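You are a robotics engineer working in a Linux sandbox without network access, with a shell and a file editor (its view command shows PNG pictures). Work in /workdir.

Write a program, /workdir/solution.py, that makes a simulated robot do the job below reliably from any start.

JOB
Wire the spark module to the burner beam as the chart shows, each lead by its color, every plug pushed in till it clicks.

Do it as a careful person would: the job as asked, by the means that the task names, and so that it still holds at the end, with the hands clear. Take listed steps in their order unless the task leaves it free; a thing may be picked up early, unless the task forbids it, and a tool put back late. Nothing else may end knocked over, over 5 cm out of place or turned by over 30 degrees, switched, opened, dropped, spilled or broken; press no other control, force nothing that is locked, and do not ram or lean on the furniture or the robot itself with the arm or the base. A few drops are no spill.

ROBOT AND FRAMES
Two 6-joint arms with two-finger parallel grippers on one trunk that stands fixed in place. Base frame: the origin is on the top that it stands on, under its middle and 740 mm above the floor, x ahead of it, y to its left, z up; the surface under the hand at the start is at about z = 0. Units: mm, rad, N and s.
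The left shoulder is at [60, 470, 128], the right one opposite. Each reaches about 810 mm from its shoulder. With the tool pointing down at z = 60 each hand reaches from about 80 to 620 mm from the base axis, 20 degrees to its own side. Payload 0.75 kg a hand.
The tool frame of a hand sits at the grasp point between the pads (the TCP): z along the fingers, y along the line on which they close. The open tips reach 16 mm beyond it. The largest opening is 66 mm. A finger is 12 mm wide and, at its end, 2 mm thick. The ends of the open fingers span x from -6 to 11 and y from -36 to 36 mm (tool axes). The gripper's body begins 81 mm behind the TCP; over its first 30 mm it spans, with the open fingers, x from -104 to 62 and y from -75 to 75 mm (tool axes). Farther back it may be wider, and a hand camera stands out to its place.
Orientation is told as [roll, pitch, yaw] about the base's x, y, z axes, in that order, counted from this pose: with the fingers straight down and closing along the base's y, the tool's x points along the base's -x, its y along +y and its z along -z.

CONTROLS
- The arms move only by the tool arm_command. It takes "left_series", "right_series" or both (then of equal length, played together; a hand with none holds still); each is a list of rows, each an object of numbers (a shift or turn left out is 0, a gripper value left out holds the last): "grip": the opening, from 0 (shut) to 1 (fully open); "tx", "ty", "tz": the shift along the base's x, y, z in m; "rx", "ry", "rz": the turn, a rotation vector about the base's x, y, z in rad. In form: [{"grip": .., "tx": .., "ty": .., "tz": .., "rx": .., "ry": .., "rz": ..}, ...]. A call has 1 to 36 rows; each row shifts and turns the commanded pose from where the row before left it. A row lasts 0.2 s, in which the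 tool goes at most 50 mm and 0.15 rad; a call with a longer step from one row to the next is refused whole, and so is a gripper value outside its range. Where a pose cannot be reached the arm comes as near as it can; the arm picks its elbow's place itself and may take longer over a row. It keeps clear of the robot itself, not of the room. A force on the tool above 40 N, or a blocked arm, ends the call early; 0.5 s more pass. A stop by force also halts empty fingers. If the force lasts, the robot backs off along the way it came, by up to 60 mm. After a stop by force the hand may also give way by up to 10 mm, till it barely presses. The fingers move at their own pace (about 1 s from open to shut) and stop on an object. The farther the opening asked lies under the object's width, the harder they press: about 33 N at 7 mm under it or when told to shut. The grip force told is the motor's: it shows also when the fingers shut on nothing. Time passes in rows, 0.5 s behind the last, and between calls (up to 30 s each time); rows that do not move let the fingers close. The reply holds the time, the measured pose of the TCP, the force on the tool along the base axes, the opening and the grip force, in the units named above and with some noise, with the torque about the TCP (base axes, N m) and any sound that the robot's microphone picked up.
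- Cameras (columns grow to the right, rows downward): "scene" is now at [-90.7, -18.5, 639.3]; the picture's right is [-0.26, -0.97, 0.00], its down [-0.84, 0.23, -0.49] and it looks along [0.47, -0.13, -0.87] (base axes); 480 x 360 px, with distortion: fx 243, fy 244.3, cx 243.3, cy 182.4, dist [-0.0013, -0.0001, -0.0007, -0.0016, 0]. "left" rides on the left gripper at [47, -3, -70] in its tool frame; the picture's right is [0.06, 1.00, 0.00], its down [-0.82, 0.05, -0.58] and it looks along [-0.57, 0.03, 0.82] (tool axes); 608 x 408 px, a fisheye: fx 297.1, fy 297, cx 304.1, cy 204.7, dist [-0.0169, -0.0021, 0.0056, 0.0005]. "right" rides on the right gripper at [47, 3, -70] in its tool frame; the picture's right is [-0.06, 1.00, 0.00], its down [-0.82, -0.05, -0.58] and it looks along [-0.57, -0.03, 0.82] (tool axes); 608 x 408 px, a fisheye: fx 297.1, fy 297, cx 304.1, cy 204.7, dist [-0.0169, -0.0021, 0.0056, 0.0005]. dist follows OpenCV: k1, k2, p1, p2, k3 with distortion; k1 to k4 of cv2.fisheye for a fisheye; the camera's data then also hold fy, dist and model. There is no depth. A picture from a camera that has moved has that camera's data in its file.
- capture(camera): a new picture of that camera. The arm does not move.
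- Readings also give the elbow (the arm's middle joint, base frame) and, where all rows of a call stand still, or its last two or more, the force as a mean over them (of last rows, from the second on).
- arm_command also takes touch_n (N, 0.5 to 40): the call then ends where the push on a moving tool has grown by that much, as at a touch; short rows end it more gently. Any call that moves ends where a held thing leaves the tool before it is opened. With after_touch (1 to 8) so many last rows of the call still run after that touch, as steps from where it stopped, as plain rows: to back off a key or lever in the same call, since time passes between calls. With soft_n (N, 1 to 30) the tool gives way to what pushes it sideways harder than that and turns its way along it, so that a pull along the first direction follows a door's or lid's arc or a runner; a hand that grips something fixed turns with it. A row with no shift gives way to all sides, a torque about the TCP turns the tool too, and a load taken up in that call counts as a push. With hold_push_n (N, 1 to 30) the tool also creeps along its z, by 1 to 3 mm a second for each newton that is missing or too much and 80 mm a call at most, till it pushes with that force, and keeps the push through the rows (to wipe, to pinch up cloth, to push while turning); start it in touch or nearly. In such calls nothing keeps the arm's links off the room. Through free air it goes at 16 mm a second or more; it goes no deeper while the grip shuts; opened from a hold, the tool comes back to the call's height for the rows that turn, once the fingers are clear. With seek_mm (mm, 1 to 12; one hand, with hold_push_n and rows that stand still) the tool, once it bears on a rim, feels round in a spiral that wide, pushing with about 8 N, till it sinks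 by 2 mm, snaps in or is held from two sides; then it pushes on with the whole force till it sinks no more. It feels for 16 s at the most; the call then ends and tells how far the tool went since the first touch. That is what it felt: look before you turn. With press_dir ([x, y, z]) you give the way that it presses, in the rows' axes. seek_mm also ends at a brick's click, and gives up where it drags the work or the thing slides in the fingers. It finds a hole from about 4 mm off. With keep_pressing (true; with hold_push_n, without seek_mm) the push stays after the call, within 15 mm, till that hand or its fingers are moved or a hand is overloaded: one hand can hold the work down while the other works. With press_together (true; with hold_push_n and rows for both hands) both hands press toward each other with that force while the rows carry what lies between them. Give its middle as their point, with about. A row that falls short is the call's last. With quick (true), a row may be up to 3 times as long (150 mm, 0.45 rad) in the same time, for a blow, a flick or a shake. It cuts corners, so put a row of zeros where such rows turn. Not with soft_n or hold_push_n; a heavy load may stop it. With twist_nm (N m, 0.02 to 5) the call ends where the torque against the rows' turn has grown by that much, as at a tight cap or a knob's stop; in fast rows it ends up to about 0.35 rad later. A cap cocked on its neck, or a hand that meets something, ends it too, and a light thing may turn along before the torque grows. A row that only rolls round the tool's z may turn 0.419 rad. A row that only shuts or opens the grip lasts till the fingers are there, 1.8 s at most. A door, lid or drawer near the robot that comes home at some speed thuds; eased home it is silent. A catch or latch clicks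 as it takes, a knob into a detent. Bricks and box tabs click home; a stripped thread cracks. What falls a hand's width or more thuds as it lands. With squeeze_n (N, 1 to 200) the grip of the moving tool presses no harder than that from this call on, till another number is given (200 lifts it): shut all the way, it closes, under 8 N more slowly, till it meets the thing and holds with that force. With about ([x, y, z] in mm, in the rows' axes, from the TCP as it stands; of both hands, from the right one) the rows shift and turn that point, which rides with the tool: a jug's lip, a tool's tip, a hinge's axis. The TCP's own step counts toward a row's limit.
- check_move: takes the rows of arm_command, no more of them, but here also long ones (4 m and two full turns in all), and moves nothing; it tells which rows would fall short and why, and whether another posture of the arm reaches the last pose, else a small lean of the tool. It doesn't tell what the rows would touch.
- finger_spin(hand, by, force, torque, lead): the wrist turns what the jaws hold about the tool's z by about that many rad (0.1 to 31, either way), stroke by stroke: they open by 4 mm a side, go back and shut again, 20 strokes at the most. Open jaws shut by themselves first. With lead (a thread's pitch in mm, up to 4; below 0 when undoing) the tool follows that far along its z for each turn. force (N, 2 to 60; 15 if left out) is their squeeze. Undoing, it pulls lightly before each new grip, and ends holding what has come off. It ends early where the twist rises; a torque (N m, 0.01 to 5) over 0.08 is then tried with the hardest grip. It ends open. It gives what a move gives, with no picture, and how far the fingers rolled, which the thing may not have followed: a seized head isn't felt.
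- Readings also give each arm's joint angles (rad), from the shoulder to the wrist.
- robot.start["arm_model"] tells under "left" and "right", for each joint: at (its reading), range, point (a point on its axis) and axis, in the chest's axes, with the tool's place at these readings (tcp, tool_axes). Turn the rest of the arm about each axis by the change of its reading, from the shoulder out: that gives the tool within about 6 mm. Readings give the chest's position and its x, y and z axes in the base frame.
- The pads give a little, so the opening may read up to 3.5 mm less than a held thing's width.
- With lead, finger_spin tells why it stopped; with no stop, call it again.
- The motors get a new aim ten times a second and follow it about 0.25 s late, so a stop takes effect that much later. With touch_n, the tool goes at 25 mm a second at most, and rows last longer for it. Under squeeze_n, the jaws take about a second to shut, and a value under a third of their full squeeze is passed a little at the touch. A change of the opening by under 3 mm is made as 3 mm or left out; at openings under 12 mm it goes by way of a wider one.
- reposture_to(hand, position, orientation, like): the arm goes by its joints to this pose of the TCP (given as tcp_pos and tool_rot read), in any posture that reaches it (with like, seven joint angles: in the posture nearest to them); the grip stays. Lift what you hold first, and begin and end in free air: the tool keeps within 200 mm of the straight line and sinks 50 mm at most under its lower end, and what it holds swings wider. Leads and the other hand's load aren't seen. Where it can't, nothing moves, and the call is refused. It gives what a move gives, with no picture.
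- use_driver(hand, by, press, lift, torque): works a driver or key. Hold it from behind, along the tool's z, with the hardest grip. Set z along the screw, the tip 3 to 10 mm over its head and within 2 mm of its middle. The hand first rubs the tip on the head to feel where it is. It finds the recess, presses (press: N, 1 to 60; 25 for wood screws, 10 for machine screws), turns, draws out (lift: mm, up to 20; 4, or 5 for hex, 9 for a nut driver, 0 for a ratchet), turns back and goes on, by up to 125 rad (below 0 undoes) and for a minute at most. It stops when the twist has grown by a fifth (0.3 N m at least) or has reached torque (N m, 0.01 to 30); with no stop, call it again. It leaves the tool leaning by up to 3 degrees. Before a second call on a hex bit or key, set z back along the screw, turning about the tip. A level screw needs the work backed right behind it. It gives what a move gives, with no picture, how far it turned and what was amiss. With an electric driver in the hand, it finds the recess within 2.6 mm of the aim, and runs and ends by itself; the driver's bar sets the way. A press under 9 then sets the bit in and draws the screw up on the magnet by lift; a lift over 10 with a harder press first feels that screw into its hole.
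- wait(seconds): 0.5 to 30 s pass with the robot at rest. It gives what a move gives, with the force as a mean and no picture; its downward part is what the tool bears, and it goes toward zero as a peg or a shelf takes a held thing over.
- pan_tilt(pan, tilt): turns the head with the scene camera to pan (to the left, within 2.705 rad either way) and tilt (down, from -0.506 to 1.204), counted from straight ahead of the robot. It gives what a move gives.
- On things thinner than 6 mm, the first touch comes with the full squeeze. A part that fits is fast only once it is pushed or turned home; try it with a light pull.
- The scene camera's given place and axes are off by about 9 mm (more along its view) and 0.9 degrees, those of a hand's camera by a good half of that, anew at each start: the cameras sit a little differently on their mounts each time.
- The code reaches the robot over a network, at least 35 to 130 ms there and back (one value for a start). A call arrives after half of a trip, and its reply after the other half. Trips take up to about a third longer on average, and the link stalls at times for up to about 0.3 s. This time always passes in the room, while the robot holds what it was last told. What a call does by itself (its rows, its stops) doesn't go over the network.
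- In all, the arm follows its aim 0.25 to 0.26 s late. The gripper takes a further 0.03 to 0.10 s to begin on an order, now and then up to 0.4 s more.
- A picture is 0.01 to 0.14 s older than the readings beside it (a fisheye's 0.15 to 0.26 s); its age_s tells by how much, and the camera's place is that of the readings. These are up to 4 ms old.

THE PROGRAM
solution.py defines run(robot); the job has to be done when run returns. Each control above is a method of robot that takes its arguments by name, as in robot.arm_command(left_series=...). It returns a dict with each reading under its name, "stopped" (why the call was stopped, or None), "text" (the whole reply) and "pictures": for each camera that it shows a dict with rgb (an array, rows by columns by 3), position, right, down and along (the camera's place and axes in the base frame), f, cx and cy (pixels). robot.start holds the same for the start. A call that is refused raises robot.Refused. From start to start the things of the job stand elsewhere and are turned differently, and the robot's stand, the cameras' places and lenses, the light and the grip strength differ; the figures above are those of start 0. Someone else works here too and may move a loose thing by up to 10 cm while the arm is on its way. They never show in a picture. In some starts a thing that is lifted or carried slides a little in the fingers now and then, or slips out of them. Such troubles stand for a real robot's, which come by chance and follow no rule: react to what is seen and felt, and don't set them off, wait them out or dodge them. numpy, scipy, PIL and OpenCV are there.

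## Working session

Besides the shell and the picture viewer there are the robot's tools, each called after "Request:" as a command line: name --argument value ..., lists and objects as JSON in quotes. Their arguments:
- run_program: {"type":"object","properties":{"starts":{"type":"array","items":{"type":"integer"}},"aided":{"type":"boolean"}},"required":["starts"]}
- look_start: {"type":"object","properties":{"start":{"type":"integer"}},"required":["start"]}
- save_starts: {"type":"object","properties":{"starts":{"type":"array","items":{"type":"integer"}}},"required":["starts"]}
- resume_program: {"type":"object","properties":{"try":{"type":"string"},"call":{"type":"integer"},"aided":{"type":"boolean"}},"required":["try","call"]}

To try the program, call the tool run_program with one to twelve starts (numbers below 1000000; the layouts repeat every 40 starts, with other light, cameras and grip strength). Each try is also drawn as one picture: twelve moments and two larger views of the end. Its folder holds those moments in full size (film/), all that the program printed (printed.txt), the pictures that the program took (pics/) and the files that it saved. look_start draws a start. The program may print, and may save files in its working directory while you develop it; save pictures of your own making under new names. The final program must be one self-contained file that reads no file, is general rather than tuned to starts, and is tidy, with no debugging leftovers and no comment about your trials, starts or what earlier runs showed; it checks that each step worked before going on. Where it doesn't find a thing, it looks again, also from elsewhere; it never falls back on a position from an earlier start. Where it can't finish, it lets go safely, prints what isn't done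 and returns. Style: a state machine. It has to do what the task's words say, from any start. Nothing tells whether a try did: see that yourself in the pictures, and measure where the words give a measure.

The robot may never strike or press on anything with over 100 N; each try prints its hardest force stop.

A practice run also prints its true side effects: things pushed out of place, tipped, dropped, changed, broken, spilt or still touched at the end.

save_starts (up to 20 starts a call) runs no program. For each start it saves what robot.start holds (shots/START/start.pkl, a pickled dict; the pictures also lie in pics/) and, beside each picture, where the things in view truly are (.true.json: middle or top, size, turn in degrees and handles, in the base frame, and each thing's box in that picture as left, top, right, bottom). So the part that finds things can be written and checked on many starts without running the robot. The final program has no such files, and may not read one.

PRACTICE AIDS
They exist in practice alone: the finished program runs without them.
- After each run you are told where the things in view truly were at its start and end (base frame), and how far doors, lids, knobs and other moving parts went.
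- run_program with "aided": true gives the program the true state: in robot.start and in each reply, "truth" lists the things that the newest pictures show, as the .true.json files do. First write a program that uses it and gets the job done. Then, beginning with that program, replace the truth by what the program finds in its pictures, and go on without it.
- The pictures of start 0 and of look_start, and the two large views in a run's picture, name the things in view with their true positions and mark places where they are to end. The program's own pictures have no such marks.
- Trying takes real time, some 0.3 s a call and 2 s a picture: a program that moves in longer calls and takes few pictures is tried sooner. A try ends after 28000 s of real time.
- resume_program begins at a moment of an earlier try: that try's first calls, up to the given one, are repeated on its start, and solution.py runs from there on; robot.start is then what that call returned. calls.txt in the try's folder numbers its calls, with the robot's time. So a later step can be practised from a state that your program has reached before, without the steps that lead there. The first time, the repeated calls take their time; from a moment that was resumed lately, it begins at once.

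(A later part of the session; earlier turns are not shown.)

```bash
cd /workdir; cat src/p3_leads.py
```

```text
# ---------------------------------------------------------------- leads and plugs

def lying(place, yaw):
    return frame([place[0], place[1], BARREL_RADIUS], turn(UP * yaw))


def yaw_of(pose):
    return np.arctan2(pose[1, 0], pose[0, 0])


def front_of_beam(points, margin=0.0):
    """Which points lie on the robot's side of the module and the beam."""
    x, y = points[..., 0], np.abs(points[..., 1])
    limit = np.where(y < MODULE_HALF_WIDTH + margin, 0, np.where(y < BEAM_HALF_WIDTH + 25, MODULE_DEPTH, 150))
    return x < limit - margin


def ring_patches(view, colour):
    """The pixels where a ring round a beam socket could be mistaken for a plug of this colour."""
    patches = np.zeros(view.grey.shape, np.uint8)
    circle = (RING_RADIUS + 2) * np.array([np.cos(angle) * LEFT + np.sin(angle) * UP for angle in np.arange(0, 6.2, 0.3)])
    for socket in SOCKETS:
        alike = colour == 'white' or (colour, socket.label) == ('yellow', 'GND')
        if alike and socket.part == 'beam' and (socket.place - view.eye) @ view.pose[:3, 2] > 20:
            cv2.fillPoly(patches, [np.int32(np.round(view.project(socket.place + circle)))], 1)
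    return patches > 0


class Colours:
    """For each lead's colour, how strongly each pixel of a view shows it."""

    def __init__(self, view):
        self.ground = view.on_level(np.stack(np.indices(view.grey.shape)[::-1], -1), 0.0)
        self.table = ((view.open > 0) & front_of_beam(self.ground)
                      & (np.abs(self.ground[..., :2] - [-200, 0]) < [350, 650]).all(-1))
        rgb = cv2.GaussianBlur(view.rgb, (0, 0), 0.6)
        bare = self.table & (rgb.min(2) > 0.72 * rgb.max(2)) & (view.grey > 45)
        cast = np.median(rgb[bare], 0) if bare.sum() > 500 else np.full(3, 110, np.float32)
        level = cast.mean()
        hue, saturation, value = np.moveaxis(cv2.cvtColor(rgb * level / cast, cv2.COLOR_RGB2HSV), 2, 0)
        chroma, pale = saturation * value, (1 - saturation) * value
        small = np.where(bare, pale, level)[::4, ::4].astype(np.uint8)
        around = cv2.resize(cv2.medianBlur(small, 25), hue.shape[::-1]).astype(np.float32)
        self.field = {'white': pale / (0.6 * around + 1)}
        self.mask = {'white': (pale > 1.22 * around) & (saturation < 0.25)}
        for colour, middle in HUES.items():
            off = np.abs((hue - middle + 180) % 360 - 180)
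            self.field[colour] = chroma / level * np.clip((1.6 - off / (14 if middle < 90 else 30)) / 0.6, 0, 1)
            half = 0.4 * cv2.dilate(self.field[colour], np.ones((5, 5)))
            self.mask[colour] = (self.field[colour] > np.maximum(half, 0.25)) & (saturation > 0.33)
        self.vague = {colour: ring_patches(view, colour) for colour in COLOURS}
        for colour in COLOURS:
            self.mask[colour] &= ~self.vague[colour]
        self.in_shade = dict(self.mask, white=(pale > 0.65 * around) & (saturation < 0.25))
        self.any = np.any(list(self.mask.values()), 0) & self.table

    def foreign(self, colour):
        return np.any([mask for other, mask in self.mask.items() if other != colour], 0) & ~self.mask[colour]


def plug_outline(pose, eye, sided=None):
    """Points on a plug's silhouette, the outline's direction there, and points inside behind them."""
    local = carry(inv(pose), eye)
    near = unit(local * [0, 1, 1])
    side = np.cross(AHEAD, near)
    sided = local[0] if sided is None else sided
    graze = np.arccos(min(BARREL_RADIUS / (local @ near), 1))
    rows = []
    for end, shares in ((1, np.linspace(-0.75, 0.75, 11)), (-1, np.array([-0.88, -0.75, -0.62, 0.62, 0.75, 0.88]))):
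        angles = np.pi - shares * (np.pi - graze) if end * sided > BARREL_HALF else shares * graze
        rows += [(end * BARREL_HALF, BARREL_RADIUS, angle, 0) for angle in angles]
    for angle in (-graze, graze):
        rows += [(along, BARREL_RADIUS, angle, 1) for along in np.linspace(-11.5, 11.5, 8)]
    for angle in (-np.pi / 2, np.pi / 2):
        rows += [(along, radius, angle, 1) for along, radius in ((-21, 3.1), (-28, 2), (-32, 2), (-36, 2))]
    along, radius, angle, lengthwise = np.array(rows).T[:, :, None]
    spoke = np.cos(angle) * near + np.sin(angle) * side
    directions = np.where(lengthwise, AHEAD, np.cross(AHEAD, spoke))
    cores = np.where(lengthwise, along, 0.5 * along) * AHEAD
    return carry(pose, along * AHEAD + radius * spoke), directions @ pose[:3, :3].T, carry(pose, cores)


FRONT, BARREL, TAIL = slice(0, 11), slice(0, 33), slice(33, 41)


def plug_contour(view, pose):
    """The silhouette's pixel places, its outward normals, and which points no finger hides."""
    points, directions, cores = plug_outline(pose, view.eye)
    pixels, normals = outward(view, points, directions)
    normals *= np.sign(((pixels - view.project(cores)) * normals).sum(1))[:, None]
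    in_tool = carry(view.mount @ inv(view.pose), points)
    if np.linalg.norm(in_tool[0]) > 40:
        return pixels, normals, view.sees(pixels)
    sight = np.linspace(in_tool, 0.5 * (in_tool + view.mount[:3, 3]), 25)
    return pixels, normals, ~in_finger(sight, view.opening, 0.8).any(0)


def best_shift(view, colour, poses, reach):
    """Of the poses, each shifted by up to reach along and across, the one whose outline fits best."""
    field, vague = view.colours.field[colour], view.colours.vague[colour]
    shifts = np.mgrid[-reach[0]:reach[0] + 0.1:1.5, -reach[1]:reach[1] + 0.1:1.5, 0:1].reshape(3, -1).T
    options = []
    for pose in poses:
        pixels, normals, _ = plug_contour(view, pose)
        pixels = pixels + (view.project(carry(pose, shifts)) - view.project(pose[:3, 3]))[:, None]
        gap = max(1.5, 1.3 / view.grain(pose[:3, 3])) * normals
        falls = np.clip(sample(field, pixels - gap) - sample(field, pixels + gap), -0.2, 0.7)
        scores = np.where(hits(vague, pixels), 0.15, falls).mean(1)
        options.append((scores.max(), pose @ frame(shifts[scores.argmax()])))
    return max(options, key=lambda option: option[0])[1]


def fit_plug(view, colour, expected, start, spread):
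    """Fit a plug's pose to the edges of its colour; spread holds the doubts about the expected pose.

    Returns the pose and, for each outline point, whether it is in view and whether an edge bears it out.
    """
    def posed(state):
        return expected @ frame(state[:3], turn(UP * state[3]) @ turn(LEFT * state[4]))

    step = inv(expected) @ start
    inset = -0.12 if colour == 'white' else -0.35
    state = np.r_[step[:3, 3], yaw_of(step), -step[2, 0], 0]
    grain = view.grain(start[:3, 3])
    foreign, vague = view.colours.foreign(colour), view.colours.vague[colour]
    for reach in (2.0, 1.2, 0.8):
        sided = carry(inv(posed(state)), view.eye)[0]
        pixels, normals, shown = plug_contour(view, posed(state))
        edges, falls = find_edges(view.colours.field[colour], pixels, normals, max(1.5, round(reach / grain)))
        shown &= ~(hits(foreign, pixels - max(1.5, 0.8 / grain) * normals) | hits(vague, pixels) | hits(vague, edges))
        weights = shown * np.clip(falls / 0.15 - 0.3, 0, 1) / 0.3
        weights[TAIL] *= min(0.3 * grain, 1)

        def misses(state):
            outline = view.project(plug_outline(posed(state), view.eye, sided)[0])
            return ((outline - edges) * normals).sum(1) + inset + state[5]

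        state = estimate(np.zeros(6), np.diag([*spread, 0.08]) ** 2, lambda s: misses(s) * weights, state, 3)[0]
    return posed(state), shown, shown & (np.abs(misses(state)) < max(0.9, 0.6 / grain)) & (falls > 0.07)


def agreement(view, colour, fit, least):
    """How well a fit's outline and inside agree with the picture, if at least so many points should show."""
    pose, shown, borne = fit
    middle = view.project(pose[:3, 3])
    inside = middle + (plug_contour(view, pose)[0][BARREL] - middle) * np.array([0.3, 0.7])[:, None, None]
    clear = ~hits(view.colours.foreign(colour) | view.colours.vague[colour], inside)
    masks = view.colours.in_shade if distance(pose, view.pose) < 160 else view.colours.mask
    filling = hits(masks[colour], inside)[clear].sum() / max(clear.sum(), 0.5 * clear.size)
    return borne[BARREL].sum() / max(shown[BARREL].sum(), least) * min(filling / 0.9, 1)


def find_plugs(view, colour):
    """The plugs of one colour that lie on the table in this view, as (quality, pose), the best first."""
    colours = view.colours
    mask = cv2.morphologyEx((colours.mask[colour] & colours.table).astype(np.uint8), cv2.MORPH_CLOSE, np.ones((2, 2)))
    crossed = cv2.dilate(colours.foreign(colour).astype(np.uint8), np.ones((3, 3)))
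    mask |= cv2.morphologyEx(mask, cv2.MORPH_CLOSE, np.ones((9, 9))) & crossed
    grain = view.grain(colours.ground)
    thickness = cv2.distanceTransform(mask, cv2.DIST_L2, 5) * grain * (grain < 1.9)
    for plug in view.seated:
        thickness[plug_patch(view, plug, 1.5)] = 0
    plugs = []
    for _ in range(10):
        pixel = np.unravel_index(thickness.argmax(), thickness.shape)
        if thickness[pixel] < 3.6:
            break
        place = view.on_level(pixel[::-1], BARREL_RADIUS)
        start = best_shift(view, colour, [lying(place, yaw) for yaw in np.radians(np.arange(0, 360, 10))], (12, 3))
        pose, _, borne = fit = fit_plug(view, colour, start, start, (4, 4, 2.5, 0.2, 0.08))
        quality = agreement(view, colour, fit, 26)
        thickness[np.linalg.norm(colours.ground - colours.ground[pixel], axis=-1) < 7] = 0
        if quality > 0.4 and borne[FRONT].mean() > 0.15:
            plugs.append((quality + 0.2 * borne[TAIL].mean(), pose))
            cv2.fillConvexPoly(thickness, cv2.convexHull(np.int32(plug_contour(view, pose)[0][BARREL])), 0)
    plugs = best_first(plugs)
    return [plug for rank, plug in enumerate(plugs) if all(distance(plug[1], other) > 11 for _, other in plugs[:rank])]


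def best_first(plugs):
    return sorted(plugs, key=lambda plug: -plug[0])


def pooled(old, new):
    """The plugs of two views together; of a plug that both show, the better sighting is kept."""
    kept = []
    for plug in new:
        twin = min(old, key=lambda other: distance(other[1], plug[1]), default=None)
        if twin and distance(twin[1], plug[1]) < 22:
            old = [other for other in old if other is not twin]
            plug = best_first([plug, twin])[0]
        kept.append(plug)
    return best_first(old + kept)


def refit_plug(view, colour, expected, spread, reach, rises=(0,)):
    """Find a plug again close to where it is expected; None if the picture does not bear it out."""
    fit = fit_plug(view, colour, expected, expected, spread)
    quality = agreement(view, colour, fit, 9)
    if quality < 0.85:
        for rise in rises:
            start = best_shift(view, colour, [expected @ frame(axes=turn(LEFT * rise))], reach)
            other = fit_plug(view, colour, expected, start, spread)
            if agreement(view, colour, other, 9) > quality + 0.05:
                fit, quality = other, agreement(view, colour, other, 9)
    return fit[0] if quality > 0.5 else None


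def plug_patch(view, pose, margin):
    """The pixels that a plug covers with its pin and the start of its cable, widened by margin mm."""
    def rim(along, radius):
        angles = np.linspace(0, 2 * np.pi, 16)
        return np.c_[np.full(16, along), (radius + margin) * np.cos(angles), (radius + margin) * np.sin(angles)]

    patch = np.zeros(view.grey.shape, np.uint8)
    for rims in ([rim(BARREL_HALF + margin, BARREL_RADIUS), rim(-BARREL_HALF - margin, BARREL_RADIUS),
                  rim(BOOT_END - 15, CABLE_RADIUS)], [rim(BARREL_HALF, PIN_RADIUS), rim(PIN_TIP[0], PIN_RADIUS)]):
        hull = cv2.convexHull(np.int32(np.round(view.project(carry(pose, np.vstack(rims))))))
        cv2.fillConvexPoly(patch, hull, 1)
    return patch > 0


def share_of(view, mask, pose, lengthwise, sideways, heights):
    """The share of a box in the pose's frame, given by its ranges, whose picture lies in the mask."""
    points = np.stack(np.meshgrid(np.linspace(*lengthwise, 13), np.linspace(*sideways, 13), heights), -1)
    return hits(mask, view.project(carry(pose, points))).mean()


def trace_cable(view, colour, plug):
    """Frames along a plug's cable, 5 mm apart, each with x toward the plug; short hidden parts are bridged."""
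    place, yaw = carry(plug, BOOT_END * AHEAD), yaw_of(plug)
    bends, course, seen = np.linspace(-0.4, 0.4, 17), [], 0
    while len(course) < min(seen + 7, MIDDLE_STEP + 13):
        place[2] = max(place[2] - 0.5, CABLE_RADIUS)
        probes = place - np.array([heading(yaw + bend) for bend in bends])[:, None] * np.arange(3, 16, 3)[:, None]
        strength = np.minimum(sample(view.colours.field[colour], view.project(probes)), 2).mean(1)
        yaw += bends[(ndimage.gaussian_filter1d(strength, 1.5, mode='nearest') - 0.1 * np.abs(bends)).argmax()]
        place = place - 5 * heading(yaw)
        course.append(frame(place, turn(UP * yaw)))
        pixel = view.project(place[None])
        if view.sees(pixel)[0] and hits(view.colours.mask[colour], pixel)[0]:
            seen = len(course)
    return course[:seen]


def lying_across(view, colour, plug, course):
    """The colours of the leads that lie on top of a plug or of the course of its cable."""
    places = np.array([carry(plug, BARREL_HALF * AHEAD), plug[:3, 3], carry(plug, BOOT_END * AHEAD)]
                      + [spot[:3, 3] for spot in course])
    pixels = view.project(np.linspace(places[:-1], places[1:], 10, endpoint=False))
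    hidden = view.sees(pixels) & ~hits(view.colours.mask[colour], pixels)
    return {other for other in COLOURS if (hidden & hits(view.colours.mask[other], pixels)).sum() > 3}


def refit_cable(view, colour, spot):
    """The frame on a cable that this view shows close to the spot; None if it is not there."""
    pixels = np.argwhere(view.colours.mask[colour] & (view.open > 0))[:, ::-1]
    points = carry(inv(spot), view.on_level(pixels, spot[2, 3]))
    along, across = points[(np.abs(points[:, :2]) < [13, 17]).all(1), :2].T
    if len(along) < 60 or np.ptp(along) < 6:
        return None
    slope, offset = np.polyfit(along, across, 1)
    return spot @ frame(offset * LEFT, turn(UP * np.clip(slope, -0.4, 0.4)))


# ---------------------------------------------------------------- the chart

def label_score(box, label):
    """How well a label fits the white lettering in a box of the chart."""
    half_width, height = (28, 15.5) if len(label) > 1 else (14, 23)
    return max(cv2.matchTemplate(box, render(Drawing(label, share * height), (half_width, 13), 1.0, (1.2, 1.2)),
                                 cv2.TM_CCOEFF_NORMED).max() for share in (0.92, 1, 1.08))


def read_chart(view):
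    """The two sockets for each colour as the chart shows them, or None if this view does not tell."""
    pixels = view.upright(CHART_MIDDLE, 260, 170, 1.0, CHART_LEAN)
    grey = sample(view.grey, pixels)
    down, across = np.abs(np.mgrid[-100:101, -42:43])
    pattern = np.float32((across > CHART_BOX[0]) | (np.abs(wrap(2 * np.pi * down / CHART_ROW_PITCH))
                                                    > 2 * np.pi * CHART_BOX[1] / CHART_ROW_PITCH))
    fits = cv2.matchTemplate(grey, pattern, cv2.TM_CCOEFF_NORMED)
    columns, ends = [], []
    for part, half in zip(('module', 'beam'), np.array_split(np.arange(fits.shape[1]), 2)):
        top, left = np.unravel_index(fits[:, half].argmax(), fits[:, half].shape)
        boxes = [(half[left] + 42, top + 100 + round(row * CHART_ROW_PITCH)) for row in range(-2, 3)]
        sockets = [socket for socket in SOCKETS if socket.part == part]
        scores = np.array([[label_score(grey[y - 17:y + 18, x - 33:x + 34], socket.label) for socket in sockets]
                           for x, y in boxes])
        rows, picks = linear_sum_assignment(-scores)
        if scores[rows, picks].min() < 0.55:
            return None
        columns.append(np.array(boxes))
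        ends.append([sockets[pick] for pick in picks])
    strengths = []
    for left, right in zip(*columns):
        line = np.linspace(left, right, 40)[7:-7, None] + [[0, below] for below in range(-2, 17)]
        strengths.append([np.median(np.ptp(sample(sample(view.colours.field[colour], pixels), line), axis=1))
                          for colour in HUES] + [0.2])
    rows, picks = linear_sum_assignment(strengths, maximize=True)
    if np.array(strengths)[rows, picks].min() < 0.2:
        return None
    return {COLOURS[pick]: pair for pick, pair in zip(picks, zip(*ends))}
```

```bash
cd /workdir; sed -n 1,370p src/p5_job.py
```

```text
# ---------------------------------------------------------------- the job

State = Enum('State', 'FIND_BEAM CALIBRATE READ_CHART CHOOSE LOCATE SURVEY SHIFT PLAN UNCOVER REACH GRASP '
                      'LAY_DOWN ALIGN PUSH RELEASE CHECK RESEAT INSPECT RECOVER FINISH')
Grip = namedtuple('Grip', 'arm pitch flipped')
End = namedtuple('End', 'plug socket other side')
Errand = namedtuple('Errand', 'grip plug target socket')
Pinch = namedtuple('Pinch', 'grip spot step')
Haul = namedtuple('Haul', 'pinch path target')

GRIP_ALONG, GRIP_DEPTH = 2.5, BARREL_RADIUS - 0.7
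HELD_WIDTHS, PINCHED_WIDTHS = (9.0, 14.0), (0.8, 4.5)
HANGING_HEIGHT = 252.0
STANCES = [(pitch, False) for pitch in (0, 0.3, 0.4, 0.5, 0.6, 0.7)] + [(0, True), (0.3, True)]
SEARCH_SPOTS = [np.array([x, y, 0.0]) for x in (-70, -200, -320) for y in (-440, -220, 0, 220, 440)]
LYING_DOUBT = (4, 4, 2.5, 0.15, 0.08)
HELD_DOUBT = (1.5, 0.5, 0.4, 0.01, 0.018)
TILTED_DOUBT = (1.5, 0.5, 0.4, 0.02, 0.06)
SEATED_DOUBT = (6, 0.6, 0.4, 0.02, 0.02)
PROBES = np.array([[0, 0, 0], [0, 0, 0], [0, 0, 1.3], [0, 0, -1.3], [0, 1.3, 0], [0, -1.3, 0], [0, 0, 2.5], [0, 0, -2.5]])
PUSH_FORCES, HOMING_FORCE = (11.0, 17.0, 23.0, 0.0, 23.0), 10.0
ERRANDS_PER_LEAD = 24
CATCH_GAP, HOME_GAP = 4.5, 1.4


def grip_pose(grip, along=GRIP_ALONG):
    return grasp_pose(grip.pitch, along, GRIP_DEPTH, grip.flipped)


def pinch_pose(grip):
    return grasp_pose(grip.pitch, 0, CABLE_RADIUS + 1.2, grip.flipped)


def cheapest(options, what):
    """The choice out of (cost, choice) pairs that costs least."""
    cost, choice = min(options, key=lambda option: option[0], default=(np.inf, None))
    if cost == np.inf:
        raise Trouble(f'there is no {what}')
    return choice


def raised(pose, height):
    return shifted(pose, height * UP)


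def levelled(pose, most=0.0):
    """The pose with its rise held to the most that is given."""
    rise = np.arcsin(pose[2, 0])
    return pose @ frame(axes=turn(LEFT * (rise - np.clip(rise, -most, most))))


class Job:
    """The state machine: each state is a method that does its step, checks it and names the next state."""

    def __init__(self, robot):
        self.robot = robot
        self.arms = [Arm(robot, side) for side in SIDES]
        self.grips = [Grip(arm, pitch, flipped) for arm in self.arms for pitch, flipped in STANCES]
        self.arm = None
        self.chart = {}
        self.seated, self.clicked, self.unchecked, self.inspected = set(), set(), [], False
        self.sightings = {colour: [] for colour in COLOURS}
        self.under = {}
        self.attempts = Counter()
        self.colour = self.errand = self.haul = self.plug = None
        self.held = self.first_hold = self.reference = None
        self.probe = self.tries = self.setbacks = 0

    def run(self):
        state = State.FIND_BEAM
        while state:
            self.attempts[state] += 1
            try:
                state = getattr(self, state.name.lower())()
            except (Trouble, self.robot.Refused) as trouble:
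                print(f'{state.name}: {trouble}')
                state = State.RECOVER

    # ------------------------------------------------------------ shared steps

    def park(self, arm):
        arm.fly(arm.station(310, 390, 230))

    def use(self, arm):
        """Make this the working arm; the other one gets out of its way."""
        if self.arm not in (None, arm):
            self.park(self.arm)
        self.arm = arm

    def look_from(self, poses):
        """A view from the easiest of the hand poses, the earlier ones and the working arm preferred."""
        options = [(arm.effort([pose]) + 0.15 * rank + 0.35 * (arm is not self.arm), arm, pose)
                   for rank, pose in enumerate(poses) for arm in self.arms]
        cost, arm, pose = min(options, key=lambda option: option[0])
        if cost == np.inf:
            return None
        self.use(arm)
        arm.fly(pose, opening=FULL_OPENING)
        return arm.look(self.seated)

    def overlook(self, spot, height=180.0):
        """A view from above that shows the table round the spot."""
        def pose(pitch, aside):
            back = (height + 70) * np.tan(pitch + 0.3) - 47 * np.cos(pitch) - 70 * np.sin(pitch)
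            return frame([min(spot[0] - back, -65), spot[1] + aside, height], hand_axes(pitch=pitch))

        return self.look_from([pose(pitch, aside) for pitch in (0, -0.3) for aside in (0, 70, -70)])

    def open_sockets(self, colour):
        return [socket for socket in self.chart[colour] if socket not in self.seated]

    def holding(self):
        return self.held is not None and HELD_WIDTHS[0] < self.arm.opening < HELD_WIDTHS[1]

    def pinching(self):
        return PINCHED_WIDTHS[0] < self.arm.opening < PINCHED_WIDTHS[1]

    def efforts(self, plug, grips, stretch=EASY_STRETCH):
        """For each grip that can hold a plug in this pose, how awkward that is."""
        costs = {}
        for grip in grips:
            pose = plug @ grip_pose(grip)
            cost = grip.arm.effort([pose, shifted(pose, [-25, 0, 50])], self.seated, stretch)
            if cost < np.inf:
                costs[grip] = cost ** 2 + abs(grip.pitch - 0.5) + 0.5 * grip.flipped
        return costs

    # ------------------------------------------------------------ getting to know the place

    def find_beam(self):
        place = None if self.attempts[State.RECOVER] else find_button(View(self.robot.start['pictures']['scene']))
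        for pan, tilt in ((0.0, 1.0), (0.4, 0.9), (-0.4, 0.9), (0.0, 0.6)):
            if place is None:
                for arm in self.arms:
                    self.park(arm)
                self.robot.pan_tilt(pan=pan, tilt=tilt)
                place = find_button(View(self.robot.capture(camera='scene')['pictures']['scene']))
        if place is None:
            print('The spark module is nowhere to be seen.')
            return State.FINISH
        for arm in self.arms:
            arm.locator = Locator(arm.chain, place - BUTTON)
            self.park(arm)
        return State.CALIBRATE

    def calibrate(self):
        """Each hand learns how its camera sits and where the sockets are, and takes note of the plugs."""
        seen = {colour: [] for colour in COLOURS}
        for arm in self.arms:
            self.use(arm)
            self.find_mount(arm)
            good = 0
            for x, y, z, pitch in ((-170, 130, 190, 0.3), (-120, 200, 115, 0.45), (-130, 110, 115, 0.2),
                                   (-260, 130, 180, 0.0), (-220, 300, 180, 0.0), (-130, 300, 180, 0.0)):
                pose = frame([x, y * arm.sign, z], hand_axes(pitch=pitch))
                if arm.effort([pose]) < np.inf:
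                    arm.fly(pose, opening=FULL_OPENING)
                    view = arm.look()
                    good += len(view.marks) >= 5
                    for colour in COLOURS if good and z > 150 else ():
                        seen[colour] = pooled(seen[colour], find_plugs(view, colour))
            if not good:
                raise Trouble(f'the {arm.side} camera does not make out the sockets')
        self.sightings = {colour: [pose for quality, pose in seen[colour][:2] if quality > 0.65] for colour in COLOURS}
        return State.READ_CHART

    def find_mount(self, arm):
        fits = []
        for x, out in ((230, 250), (230, 150), (280, 450)):
            arm.fly(arm.station(x, out, 120, -0.1), opening=FULL_OPENING)
            views, widths = [], []
            for opening in (FULL_OPENING, 28.0):
                arm.grip(opening)
                views.append(arm.picture())
                widths.append(arm.opening)
            fits.append(fit_mount(arm.side, views, widths))
            if fits[-1][1] > 0.75:
                break
        arm.locator.mount = max(fits, key=lambda fit: fit[1])[0]

    def read_chart(self):
        for x, z, pitch in ((-210, 165, 0.5), (-240, 185, 0.5), (-190, 210, 0.55), (-270, 160, 0.6), (-230, 230, 0.4)):
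            view = self.look_from([frame([x, y, z], hand_axes(np.arctan2(-y, CHART_MIDDLE[0] - x), pitch))
                                   for y in (0, 50, -50)])
            self.chart = view and read_chart(view) or {}
            if self.chart:
                return State.CHOOSE
        raise Trouble('the chart cannot be read')

    # ------------------------------------------------------------ choosing what to move

    def choose(self):
        """Leads that lie on top come first; of these, those in the middle that span far."""
        def rank(colour):
            span = abs(self.chart[colour][0].place[1] - self.chart[colour][1].place[1])
            aside = abs(np.mean([plug[1, 3] for plug in self.sightings[colour]] or [500]))
            return self.attempts[colour] // 8, self.buried(colour), colour != self.colour, aside - span

        self.setbacks = 0
        if self.unchecked:
            return State.CHECK
        waiting = [colour for colour in self.chart
                   if self.open_sockets(colour) and self.attempts[colour] < ERRANDS_PER_LEAD]
        if not waiting:
            return State.INSPECT
        colour = min(waiting, key=rank)
        if colour != self.colour:
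            self.colour, self.tries = colour, 0
        self.attempts[self.colour] += 1
        return State.LOCATE

    def buried(self, colour):
        return any(self.open_sockets(other) for other in self.under.get(colour, ()))

    def locate(self):
        wanted = len(self.open_sockets(self.colour))
        hints = self.sightings[self.colour]
        places = [plug[:3, 3] for plug in hints]
        middle = np.mean(places or [socket.place for socket in self.chart[self.colour]], 0)
        spots = [middle] + places * (len(places) > 1) + sorted(SEARCH_SPOTS, key=lambda spot: np.linalg.norm(spot - middle))
        found = []
        for count, view in enumerate(filter(None, map(self.overlook, spots))):
            found = pooled(found, [(quality + 0.2 * any(distance(pose, hint) < 8 for hint in hints), pose)
                                   for quality, pose in find_plugs(view, self.colour)])
            if sum(quality > 0.75 for quality, _ in found) >= (wanted if count < 4 else 1):
                break
        self.sightings[self.colour] = [pose for _, pose in found[:wanted]]
        if not found:
            self.attempts[self.colour] += 5
            self.unchecked += self.open_sockets(self.colour)
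            self.seated.update(self.unchecked)
            raise Trouble(f'no loose {self.colour} plug is to be seen')
        return State.SURVEY if wanted == 2 else State.PLAN

    def survey(self):
        """See what lies across a loose lead: plugged in from under another one, it would link with that."""
        colour, sightings = self.colour, self.sightings[self.colour]
        view = self.overlook(np.mean([carry(plug, -90 * AHEAD) for plug in sightings], 0), 220.0)
        if view is None:
            return State.PLAN
        plugs = [self.spot_plug(view, plug, otherwise=plug) for plug in sightings]
        courses = [trace_cable(view, colour, plug) for plug in plugs]
        over = {other for plug, course in zip(plugs, courses) for other in lying_across(view, colour, plug, course)}
        self.under[colour] = () if colour in self.under else over
        if self.buried(colour):
            return State.CHOOSE
        shifts_allowed = 4 if over else 0 if all(map(self.direct, self.ends())) else 2
        if self.attempts[colour, State.SHIFT] >= shifts_allowed:
            return State.PLAN
        self.attempts[colour, State.SHIFT] += 1
        pinches = [pinch for course in courses for pinch in self.pinches(view, course, MIDDLE_STEP, HANGING_HEIGHT)]
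        self.haul = cheapest(self.hauls(pinches, plugs), f'way to shift the {colour} lead')
        return State.SHIFT

    def ends(self):
        """The lead's loose ends with their sockets, so paired and ordered that its cable does not cross itself."""
        plugs = [levelled(plug) for plug in self.sightings[self.colour]]
        sockets = sorted(self.chart[self.colour], key=lambda socket: -socket.place[1])
        if len(plugs) == 1:
            socket = min(self.open_sockets(self.colour), key=lambda socket: distance(plugs[0], home(socket)))
            other = sockets[socket == sockets[0]]
            return [End(plugs[0], socket, home(other), np.sign(socket.place[1] - other.place[1]))]
        forward = plugs[0][:3, 0] + plugs[1][:3, 0] + 0.5 * AHEAD
        left, right = sorted(plugs, key=lambda plug: -np.cross(forward, plug[:3, 3])[2])
        ends = [End(left, sockets[0], right, 1), End(right, sockets[1], left, -1)]
        return sorted(ends, key=lambda end: end.side * (end.other[1, 3] - end.socket.place[1]))

    def plan(self):
        """Plug the next end in if one arm can take it there; otherwise lay it where the other arm can."""
        ends = self.ends()
        end = ends[self.tries // 4 % len(ends)]
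        self.tries += 1
        taking = self.efforts(end.plug, self.grips)
        self.plug = end.plug
        if not taking:
            return State.UNCOVER
        self.errand = cheapest(self.direct(end) or self.relays(end, taking), 'spot to hand the plug over')
        return State.REACH

    def direct(self, end):
        """Errands that take a plug straight to its socket."""
        putting = self.ways_in(end.socket)
        return [(cost + putting[grip][0], Errand(grip, end.plug, putting[grip][1], end.socket))
                for grip, cost in self.efforts(end.plug, putting).items()]

    def ways_in(self, socket):
        """For each grip that can push a plug into the socket, the effort and the plug's pose, rolled to suit."""
        ways, grips = {}, [grip for grip in self.grips if grip.pitch and not grip.flipped]
        for roll in (0, 0.25, -0.25):
            target = home(socket) @ frame(axes=turn(AHEAD * roll))
            for grip, cost in self.efforts(target, grips, FULL_STRETCH).items():
                if cost + abs(roll) < ways.get(grip, (np.inf,))[0]:
                    ways[grip] = (cost + abs(roll), target)
        return ways

    def putters(self, socket):
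        ways = self.ways_in(socket)
        return sorted(ways, key=lambda grip: ways[grip][0])[:3]

    def onward(self, spot, putters):
        """How awkward it will be to take a plug up from the spot, however its cable turns it."""
        return max(min(self.efforts(spot @ frame(axes=turn(UP * swing)), putters).values(), default=np.inf)
                   for swing in (-0.45, 0.45))

    def spots(self, start, yaws, sides):
        """Spots in the middle of the table for plugs that lie so far to the sides, each with its cost."""
        middle = self.arm.station(0, 0, 0)[1, 3]
        view = self.overlook(np.array([-190, middle + np.clip(start[1, 3] - middle, -40, 40), 0]), 200.0)
        if view is None:
            return []
        taken = view.colours.foreign(self.colour) | ~view.colours.table | (view.open == 0)

        def crowding(plug):
            return (8 * share_of(view, taken, plug, (-30, 25), (-20, 20), [2])
                    + 4 * share_of(view, taken, plug, (-60, 45), (-45, 45), [2]))

        spots = [lying((x, middle + y), yaw) for x in range(-290, -60, 20) for y in range(-200, 201, 20) for yaw in yaws]
        return [(sum(crowding(spot @ frame(side * LEFT)) for side in sides)
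                 + distance(spot, start) / 300 + 0.3 * abs(yaw_of(spot)), spot) for spot in spots]

    def relays(self, end, taking):
        """Errands that lay a plug on a free spot from where it can be plugged in."""
        def bending(spot):
            away = spot[:3, 3] - carry(end.other, -150 * AHEAD)
            return (0.4 * abs(wrap(yaw_of(spot) - np.arctan2(away[1], away[0])))
                    + max(70 - end.side * (spot[1, 3] - end.other[1, 3]), 0) / 70)

        spots = [(cost + bending(spot), spot) for cost, spot in self.spots(end.plug, (0, 0.6, -0.6, 1.3, -1.3), [0])
                 if distance(spot, end.plug) > 40 and distance(spot, end.other) < LEAD_REACH]
        putters, takers = self.putters(end.socket), sorted(taking, key=taking.get)[:3]
        options = []
        for cost, spot in sorted(spots, key=lambda option: option[0]):
            cost += self.onward(spot, putters) if len(options) < 60 else np.inf
            if cost < np.inf:
                options += [(cost + taking[grip] + effort, Errand(grip, end.plug, spot, None))
                            for grip, effort in self.efforts(spot, takers).items()]
        return options

    def pinches(self, view, course, liked, lift):
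        """Ways to take a cable near the liked step of its course, clear of other leads, and lift it."""
        foreign, options = view.colours.foreign(self.colour), []
        for step, spot in enumerate(course):
            if step and step - liked in range(-12, 13, 2):
                cost = abs(step - liked) / 10 + 20 * share_of(view, foreign, spot, (-14, 14), (-17, 17), [0])
                for grip in [Grip(arm, pitch, flipped) for arm in self.arms for pitch in (0.2, 0.55) for flipped in (0, 1)]:
                    pose = spot @ pinch_pose(grip)
                    effort = grip.arm.effort([pose, raised(pose, lift)], self.seated) ** 2
                    options.append((cost + effort + grip.pitch / 2, Pinch(grip, spot, step)))
        return [option for option in options if option[0] < np.inf]

    def hauls(self, pinches, plugs):
        """Ways to carry a lead, hanging from its middle, to a free spot and lay it out there."""
        best = cheapest(pinches, f'hold on the {self.colour} cable')
        front = np.mean([plug[:3, 3] for plug in plugs], 0)
        lead = lying(front, np.arctan2(*(front - best.spot[:3, 3])[1::-1]))
        height = HANGING_HEIGHT + 5 * abs(best.step - MIDDLE_STEP)
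        sides = U_WIDTH / 2, -U_WIDTH / 2
        putters = [self.putters(socket) for socket in sorted(self.chart[self.colour], key=lambda socket: -socket.place[1])]
        options = []
        for cost, spot in sorted(self.spots(lead, (0, 0.4, -0.4), sides), key=lambda option: option[0]):
            hauls = []
            for pinching, pinch in pinches if spot[0, 3] < -100 and len(options) < 150 else ():
                if pinch.spot is best.spot:
                    pose = pinch.spot @ pinch_pose(pinch.grip)
                    axes = (spot @ inv(lead) @ pose)[:3, :3]
                    path = [raised(pose, height)] + [frame(carry(spot, [x, 0, z]), axes) for x, z in
                                                     ((25, height + 7), (25, U_LENGTH + 30), (-U_LENGTH, 12))]
                    hauls.append((pinching + pinch.grip.arm.effort(path[1:], self.seated) ** 2, Haul(pinch, path, spot)))
```

```bash
cd /workdir; sed -n 371,720p src/p5_job.py
```

```text
            hauls = [haul for haul in hauls if haul[0] < np.inf]
            if hauls:
                cost += sum(min(self.onward(spot @ frame(side * LEFT), grips), 3) for side, grips in zip(sides, putters))
                options += [(cost + effort, haul) for effort, haul in hauls]
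        return options

    # ------------------------------------------------------------ picking up and laying down

    def take_cable(self, pinch):
        """Close the fingers on the cable, and make sure that they hold it and no other."""
        arm = pinch.grip.arm
        self.use(arm)
        arm.fly(raised(pinch.spot @ pinch_pose(pinch.grip), 45), opening=26.0)
        spot = refit_cable(arm.look(self.seated), self.colour, pinch.spot)
        if spot is None:
            raise Trouble(f'the {self.colour} cable is no longer where it was')
        for deeper in (0, 2.5):
            if not self.pinching():
                arm.grip(26.0)
                arm.move(raised(spot @ pinch_pose(pinch.grip), -deeper), pace=12)
                arm.grip(0)
        found = refit_cable(arm.look(self.seated), self.colour, spot) if self.pinching() else None
        if found is None or distance(found, spot) > 12:
            raise Trouble(f'the fingers have not closed on the {self.colour} cable alone')
        return arm.pose

    def shift(self):
        """Lift a whole lead out from under the others and lay it where both its plugs are easy to take."""
        self.take_cable(self.haul.pinch)
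        self.arm.move(self.haul.path[0], pace=12)
        if not self.pinching():
            raise Trouble(f'the {self.colour} lead has slipped out of the fingers')
        self.sightings[self.colour] = [self.haul.target @ frame(side * U_WIDTH / 2 * LEFT) for side in (1, -1)]
        self.arm.move(*self.haul.path[1:], pace=15)
        self.let_go()
        return State.CHOOSE

    def uncover(self):
        """Draw a plug out by its own cable from under or beside whatever keeps the fingers off it."""
        self.let_go()
        view = self.overlook(carry(self.plug, -40 * AHEAD), 130.0)
        plug = view and self.spot_plug(view, self.plug)
        if plug is None:
            raise Trouble(f'the {self.colour} plug is not to be made out')
        taken = view.colours.foreign(self.colour) | ~view.colours.table | (view.open == 0)
        pinches = self.pinches(view, trace_cable(view, self.colour, plug), (2, 2, 8, 14)[self.tries % 4], 45)
        pinch = cheapest(pinches, f'hold on the {self.colour} cable')
        pose = pinch.spot @ pinch_pose(pinch.grip)
        shifts = [-length * heading(yaw_of(plug) + aside) for length in (50, 75, 100) for aside in np.linspace(-1.2, 1.2, 7)]
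        shift = cheapest([(pinch.grip.arm.effort([shifted(pose, shift)], self.seated) + np.linalg.norm(shift) / 300
                           + 10 * share_of(view, taken, shifted(plug, shift), (-25, 25), (-22, 22), [-4])
                           + self.tautness(shifted(plug, shift)), shift)
                          for shift in shifts], f'room for the {self.colour} plug')
        pose = self.take_cable(pinch)
        self.forget(plug)
        self.sightings[self.colour].append(shifted(plug, shift))
        drawn = shifted(pose, 6 * UP - 35 * plug[:3, 0])
        self.arm.move(drawn, raised(shifted(pose, 0.8 * shift), 25), raised(shifted(pose, shift), 4), pace=12)
        self.let_go()
        return State.CHOOSE

    def tautness(self, plug):
        """A cost for laying a plug farther from its lead's other, seated end than the cable easily spans."""
        return sum(max(distance(plug, home(socket)) - LEAD_REACH, 0) / 10
                   for socket in self.chart[self.colour] if socket in self.seated)

    def spot_plug(self, view, expected, otherwise=None):
        """The plug that this view shows at or near the expected pose."""
        near = [(distance(pose, expected) - 15 * quality, pose) for quality, pose in find_plugs(view, self.colour)
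                if distance(pose, expected) < 25 and abs(wrap(yaw_of(pose) - yaw_of(expected))) < 0.5]
        plug = cheapest(near, 'plug') if near else refit_plug(view, self.colour, expected, LYING_DOUBT, (9, 9))
        return otherwise if plug is None else plug

    def forget(self, plug):
        """Drop the sighting of a plug that is being taken from its place."""
        sightings = sorted(self.sightings[self.colour], key=lambda other: distance(other, plug))
        self.sightings[self.colour] = sightings[1:]

    def reach(self):
        """Look at the plug from close above and bring the open fingers down round it."""
        grip = self.errand.grip
        self.use(grip.arm)
        self.arm.fly(raised(self.errand.plug @ grip_pose(grip), 55), opening=44.0)
        view = self.arm.look(self.seated)
        self.plug = self.spot_plug(view, self.errand.plug)
        if self.plug is None:
            raise Trouble(f'the {self.colour} plug is no longer where it was')
        places = self.finger_places(view)
        if places and self.descend(*places[(self.tries - 1) // 2 % len(places)], LYING_DOUBT):
            return State.GRASP
        return State.UNCOVER

    def finger_places(self, view):
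        """Where along the barrel nothing lies over or beside it, the freest first, each with an opening."""
        plug = levelled(self.plug, 0.25)
        clutter = view.colours.any & ~plug_patch(view, self.plug, 1.5)
        places = []
        for along in (GRIP_ALONG, -1.5, -5.5):
            pads = along - 6, along + 8
            over = share_of(view, view.colours.foreign(self.colour), plug, pads, (-4, 4), [5])
            for opening in (27.0, 21.0):
                beside = max(share_of(view, clutter, plug, pads, (7 * side, (opening / 2 + 4) * side), [-4, 2])
                             for side in (1, -1))
                if over < 0.15 and beside < 0.04 + 0.06 * self.tries:
                    places.append((2 * beside + (27 - opening) / 150 + (GRIP_ALONG - along) / 80, along, opening))
        return [place[1:] for place in sorted(places)]

    def descend(self, along, opening, doubt):
        """Lower the fingers round the plug, looking again at each step; tells whether they have got there."""
        arm, grasp = self.arm, grip_pose(self.errand.grip, along)
        if arm.collides(levelled(self.plug, 0.25) @ grasp, self.seated - {self.errand.socket}):
            return False
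        for height, blocked in ((17, 9), (0, 8), (6, 8), (0, 4.5), (6, 8), (0, 0)):
            arm.move(raised(levelled(self.plug, 0.25) @ grasp, height), pace=12, opening=opening)
            plug = refit_plug(arm.look(self.seated), self.colour, self.plug, doubt, (6, 6))
            self.plug = self.plug if plug is None else plug
            miss = difference(grasp, inv(levelled(self.plug, 0.25)) @ arm.pose)[0]
            if not height and -4 < miss[0] < 2 and abs(miss[1]) < opening / 2 - 7.5 and miss[2] < 2.5:
                return True
            if miss[2] - height > blocked:
                break
        return False

    def grasp(self):
        arm, reseating = self.arm, self.errand.socket in self.seated
        between = inv(arm.pose) @ self.plug
        forward = unit(between[:3, 0] * [1, 0, 1])
        across = LEFT * np.sign(between[1, 1])
        self.held = frame(between[:3, 3] * [1, 0, 1], np.c_[forward, across, np.cross(forward, across)])
        self.first_hold = self.reference = self.held
        self.probe, self.inspected = 0, False
        if arm.force[2] > 13:
            arm.move(raised(arm.pose, 0.3))
        arm.grip(0)
        if not self.holding():
            self.held = None
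            if reseating or self.tries % 2:
                raise Trouble(f'the fingers have not closed on the {self.colour} plug alone')
            return State.UNCOVER
        self.tries = 0
        if reseating:
            self.seated.remove(self.errand.socket)
            return State.PUSH
        self.forget(self.plug)
        return State.ALIGN if self.errand.socket else State.LAY_DOWN

    def check_hold(self):
        """Look where the plug sits in the fingers by now."""
        arm = self.arm
        if not self.holding():
            raise Trouble(f'the {self.colour} plug has slipped out of the fingers')
        view = arm.look(self.seated, self.held)
        expected = arm.pose @ self.reference
        plug = refit_plug(view, self.colour, expected, TILTED_DOUBT, (9, 0), (0, -0.2, 0.2))
        if plug is not None:
            if abs(plug[:3, 0] @ expected[:3, 2]) < 0.11:
                plug = fit_plug(view, self.colour, expected, plug, HELD_DOUBT)[0]
            self.held = inv(arm.pose) @ plug
        elif self.probe > 2:
            raise Trouble(f'the {self.colour} plug is not to be made out in the fingers')
        shift, rotation = difference(self.reference, self.held)
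        if np.linalg.norm(shift) > 1.5 or np.linalg.norm(rotation) > 0.08:
            self.reference = self.held
        return view

    def set_down(self, spot):
        arm = self.arm
        pose = spot @ inv(self.held)
        self.sightings[self.colour].append(spot)
        arm.fly(raised(pose, 45))
        arm.move(raised(pose, 1.5), pace=12)
        arm.grip(24.0)
        self.held = None
        arm.move(raised(pose, 50), pace=15)

    def lay_down(self):
        self.set_down(self.errand.target)
        return State.CHOOSE

    # ------------------------------------------------------------ plugging in

    def pin_offset(self):
        """Where the pin's tip is, counted from the mouth of its socket."""
        return carry(self.arm.pose @ self.held, PIN_TIP) - self.errand.socket.place

    def pin_at(self, depth):
        """The hand's pose that puts the pin's tip so deep into the socket, or before it if negative."""
        return shifted(self.errand.target, (depth - PIN_LENGTH) * AHEAD + PROBES[self.probe]) @ inv(self.held)

    def align(self):
        """Bring the pin up to its hole; the last stretch always runs forward, so that friction acts alike."""
        arm = self.arm
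        if not self.probe:
            arm.fly(raised(self.pin_at(-40), 6))
            self.check_hold()
        guided = self.probe
        for depth in (-14, -4, -4, -14, -4, -4)[bool(self.probe):]:
            shift, rotation = difference(self.first_hold, self.held)
            if np.linalg.norm(shift) > 7 or np.linalg.norm(rotation) > 0.25:
                raise Trouble(f'the {self.colour} plug has shifted too far in the fingers')
            run_up = [self.pin_at(depth - 7)] * int(self.pin_offset()[0] > depth - 4)
            arm.move(*run_up, self.pin_at(depth), pace=8)
            guided = self.check_hold().marks or guided
            if guided and depth > -5 and np.linalg.norm((self.pin_offset() - PROBES[self.probe])[1:]) < 1.6:
                return State.PUSH
        raise Trouble(f'the {self.colour} plug does not line up with its socket')

    def push(self):
        """Push in short steps till the plug clicks and goes no deeper; push hard only with the pin in its hole."""
        arm, socket = self.arm, self.errand.socket
        forces, depth, eye = list(PUSH_FORCES), max(self.pin_offset()[0], -1), (arm.pose @ arm.locator.mount)[:3, 3]
        for step in range(20):
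            try:
                arm.move(self.pin_at(depth + 2) if forces[0] else arm.pose, pace=3, push=forces[0])
            except Trouble:
                if socket in self.clicked:
                    return State.RELEASE
                if not arm.clicked:
                    raise
            before, depth = depth, self.pin_offset()[0]
            if arm.clicked:
                self.clicked.add(socket)
                forces = [HOMING_FORCE]
            elif socket in self.clicked and depth < before + 1:
                return State.RELEASE
            elif step and socket not in self.clicked and depth < before + (0.7 if depth < 7 else 1.5):
                if depth < 7 or len(forces) < len(PUSH_FORCES):
                    self.check_hold()
                    depth = self.pin_offset()[0]
                forces.pop(0)
                if depth < 4.5 or not forces:
                    break
        if socket in self.clicked:
            return State.RELEASE
        if depth > 7.5:
            raise Trouble(f'the {self.colour} plug does not click')
        if depth < 4.5:
            sight = unit(carry(arm.pose @ self.held, PIN_TIP) - eye)
            shift = -0.6 * np.clip(depth - 0.5, -3, 3) * sight / sight[0]
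            self.held = self.reference = shifted(self.held, arm.pose[:3, :3].T @ shift)
        arm.move(shifted(arm.pose, -(max(depth, 0) + 9) * AHEAD), pace=6)
        self.probe += 1
        if self.probe == len(PROBES):
            raise Trouble(f'the {self.colour} plug does not go in')
        self.check_hold()
        return State.ALIGN

    def release(self):
        arm, socket = self.arm, self.errand.socket
        arm.move(arm.pose)
        arm.grip(23.0)
        self.held = None
        self.seated.add(socket)
        self.unchecked.append(socket)
        arm.move(shifted(arm.pose, [-4, 0, 22]), shifted(arm.pose, [-15, 0, 45]), pace=12)
        return State.CHECK

    def check(self):
        """Look whether a plug is home; one that stands out of its socket is to be pushed again."""
        socket = self.unchecked.pop()
        colour = next(colour for colour, sockets in self.chart.items() if socket in sockets)
        gap = self.protrusion(socket, colour)
        if gap < HOME_GAP * (0.3 if socket not in self.clicked else 1 if self.attempts[socket] < 2 else 2):
            return State.CHOOSE
        if gap > 2 * HOME_GAP:
            self.clicked.discard(socket)
        self.colour = colour
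        self.attempts[socket] += 1
        if gap == np.inf or self.attempts[socket] > 6:
            self.seated.remove(socket)
            self.attempts[colour] += ERRANDS_PER_LEAD * (gap < np.inf)
            raise Trouble(f'the {colour} plug is not home in {socket.part} socket {socket.label}')
        self.errand = cheapest([(cost, Errand(grip, shifted(target, -gap * AHEAD), target, socket))
                                for grip, (cost, target) in self.ways_in(socket).items()], 'way to the socket')
        return State.RESEAT

    def protrusion(self, socket, colour):
        """How far a socket's plug stands out from home; infinite if the hole is empty."""
        for height, pitches in ((50, (0.4, 0.6)), (80, (0.25, 0.5))):
            view = self.look_from([raised(home(socket) @ grasp_pose(pitch, -20, GRIP_DEPTH), height) for pitch in pitches])
            plug = view and refit_plug(view, colour, home(socket), SEATED_DOUBT, (12, 1.5))
            if view and match(view, HOLES[socket], 2.5)[0] > 0.8:
                return np.inf
            if plug is not None:
                return home(socket)[0, 3] - plug[0, 3]
        return 0.0 if socket in self.clicked else CATCH_GAP

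    def reseat(self):
        self.use(self.errand.grip.arm)
        self.plug, self.inspected = self.errand.plug, False
        self.arm.fly(raised(self.plug @ grip_pose(self.errand.grip), 45), opening=23.0)
        if not self.descend(GRIP_ALONG, 23.0, SEATED_DOUBT):
            raise Trouble(f'the fingers do not get down round the {self.colour} plug')
        return State.GRASP

    # ------------------------------------------------------------ ending and setbacks

    def inspect(self):
        """Look once more at every plug, since later work may have pulled on it."""
        if self.inspected:
            return State.FINISH
        self.inspected = True
        self.unchecked = sorted(self.seated, key=lambda socket: self.arm.sign * socket.place[1])
        return State.CHOOSE

    def recover(self):
        """Lay down what the hand holds, open it and rise; then take the job up again."""
        if self.attempts[State.RECOVER] > (60 if self.chart else 3):
            return State.FINISH
        self.setbacks += 1
        if self.setbacks > 3:
            self.held = None
        self.let_go()
        return State.CHOOSE if self.chart else State.FIND_BEAM

    def let_go(self):
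        arm = self.arm
        if arm is None:
            return
        if self.held is not None:
            plug = arm.pose @ self.held
            spot = lying((min(plug[0, 3], -130), plug[1, 3]), yaw_of(plug))
            if self.holding():
                arm.move(shifted(arm.pose, -max(plug[0, 3] + 50, 0) * AHEAD), pace=8)
                self.set_down(spot)
                return
            self.sightings[self.colour].append(spot)
            self.held = None
        if self.pinching() and arm.pose[2, 3] > 45 and self.setbacks < 3:
            arm.move(frame([min(arm.pose[0, 3], -150), arm.pose[1, 3], 30], arm.pose[:3, :3]), pace=12)
        arm.grip(max(arm.opening, 24.0))
        arm.move(raised(arm.pose, max(80 - arm.pose[2, 3], 0)), pace=15)

    def finish(self):
        if self.attempts[State.FINISH] < 4:
            self.let_go()
            for arm in self.arms:
                self.park(arm)
        undone = [f'{colour} to {socket.part} socket {socket.label}'
                  for colour in self.chart for socket in self.open_sockets(colour)]
        if not self.chart:
            print('Not done: no lead is wired, as the chart has not been read.')
        elif undone:
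            print('Not done: ' + ', '.join(undone) + '.')
        else:
            print('All leads are plugged in as the chart shows.')


def run(robot):
    Job(robot).run()
```

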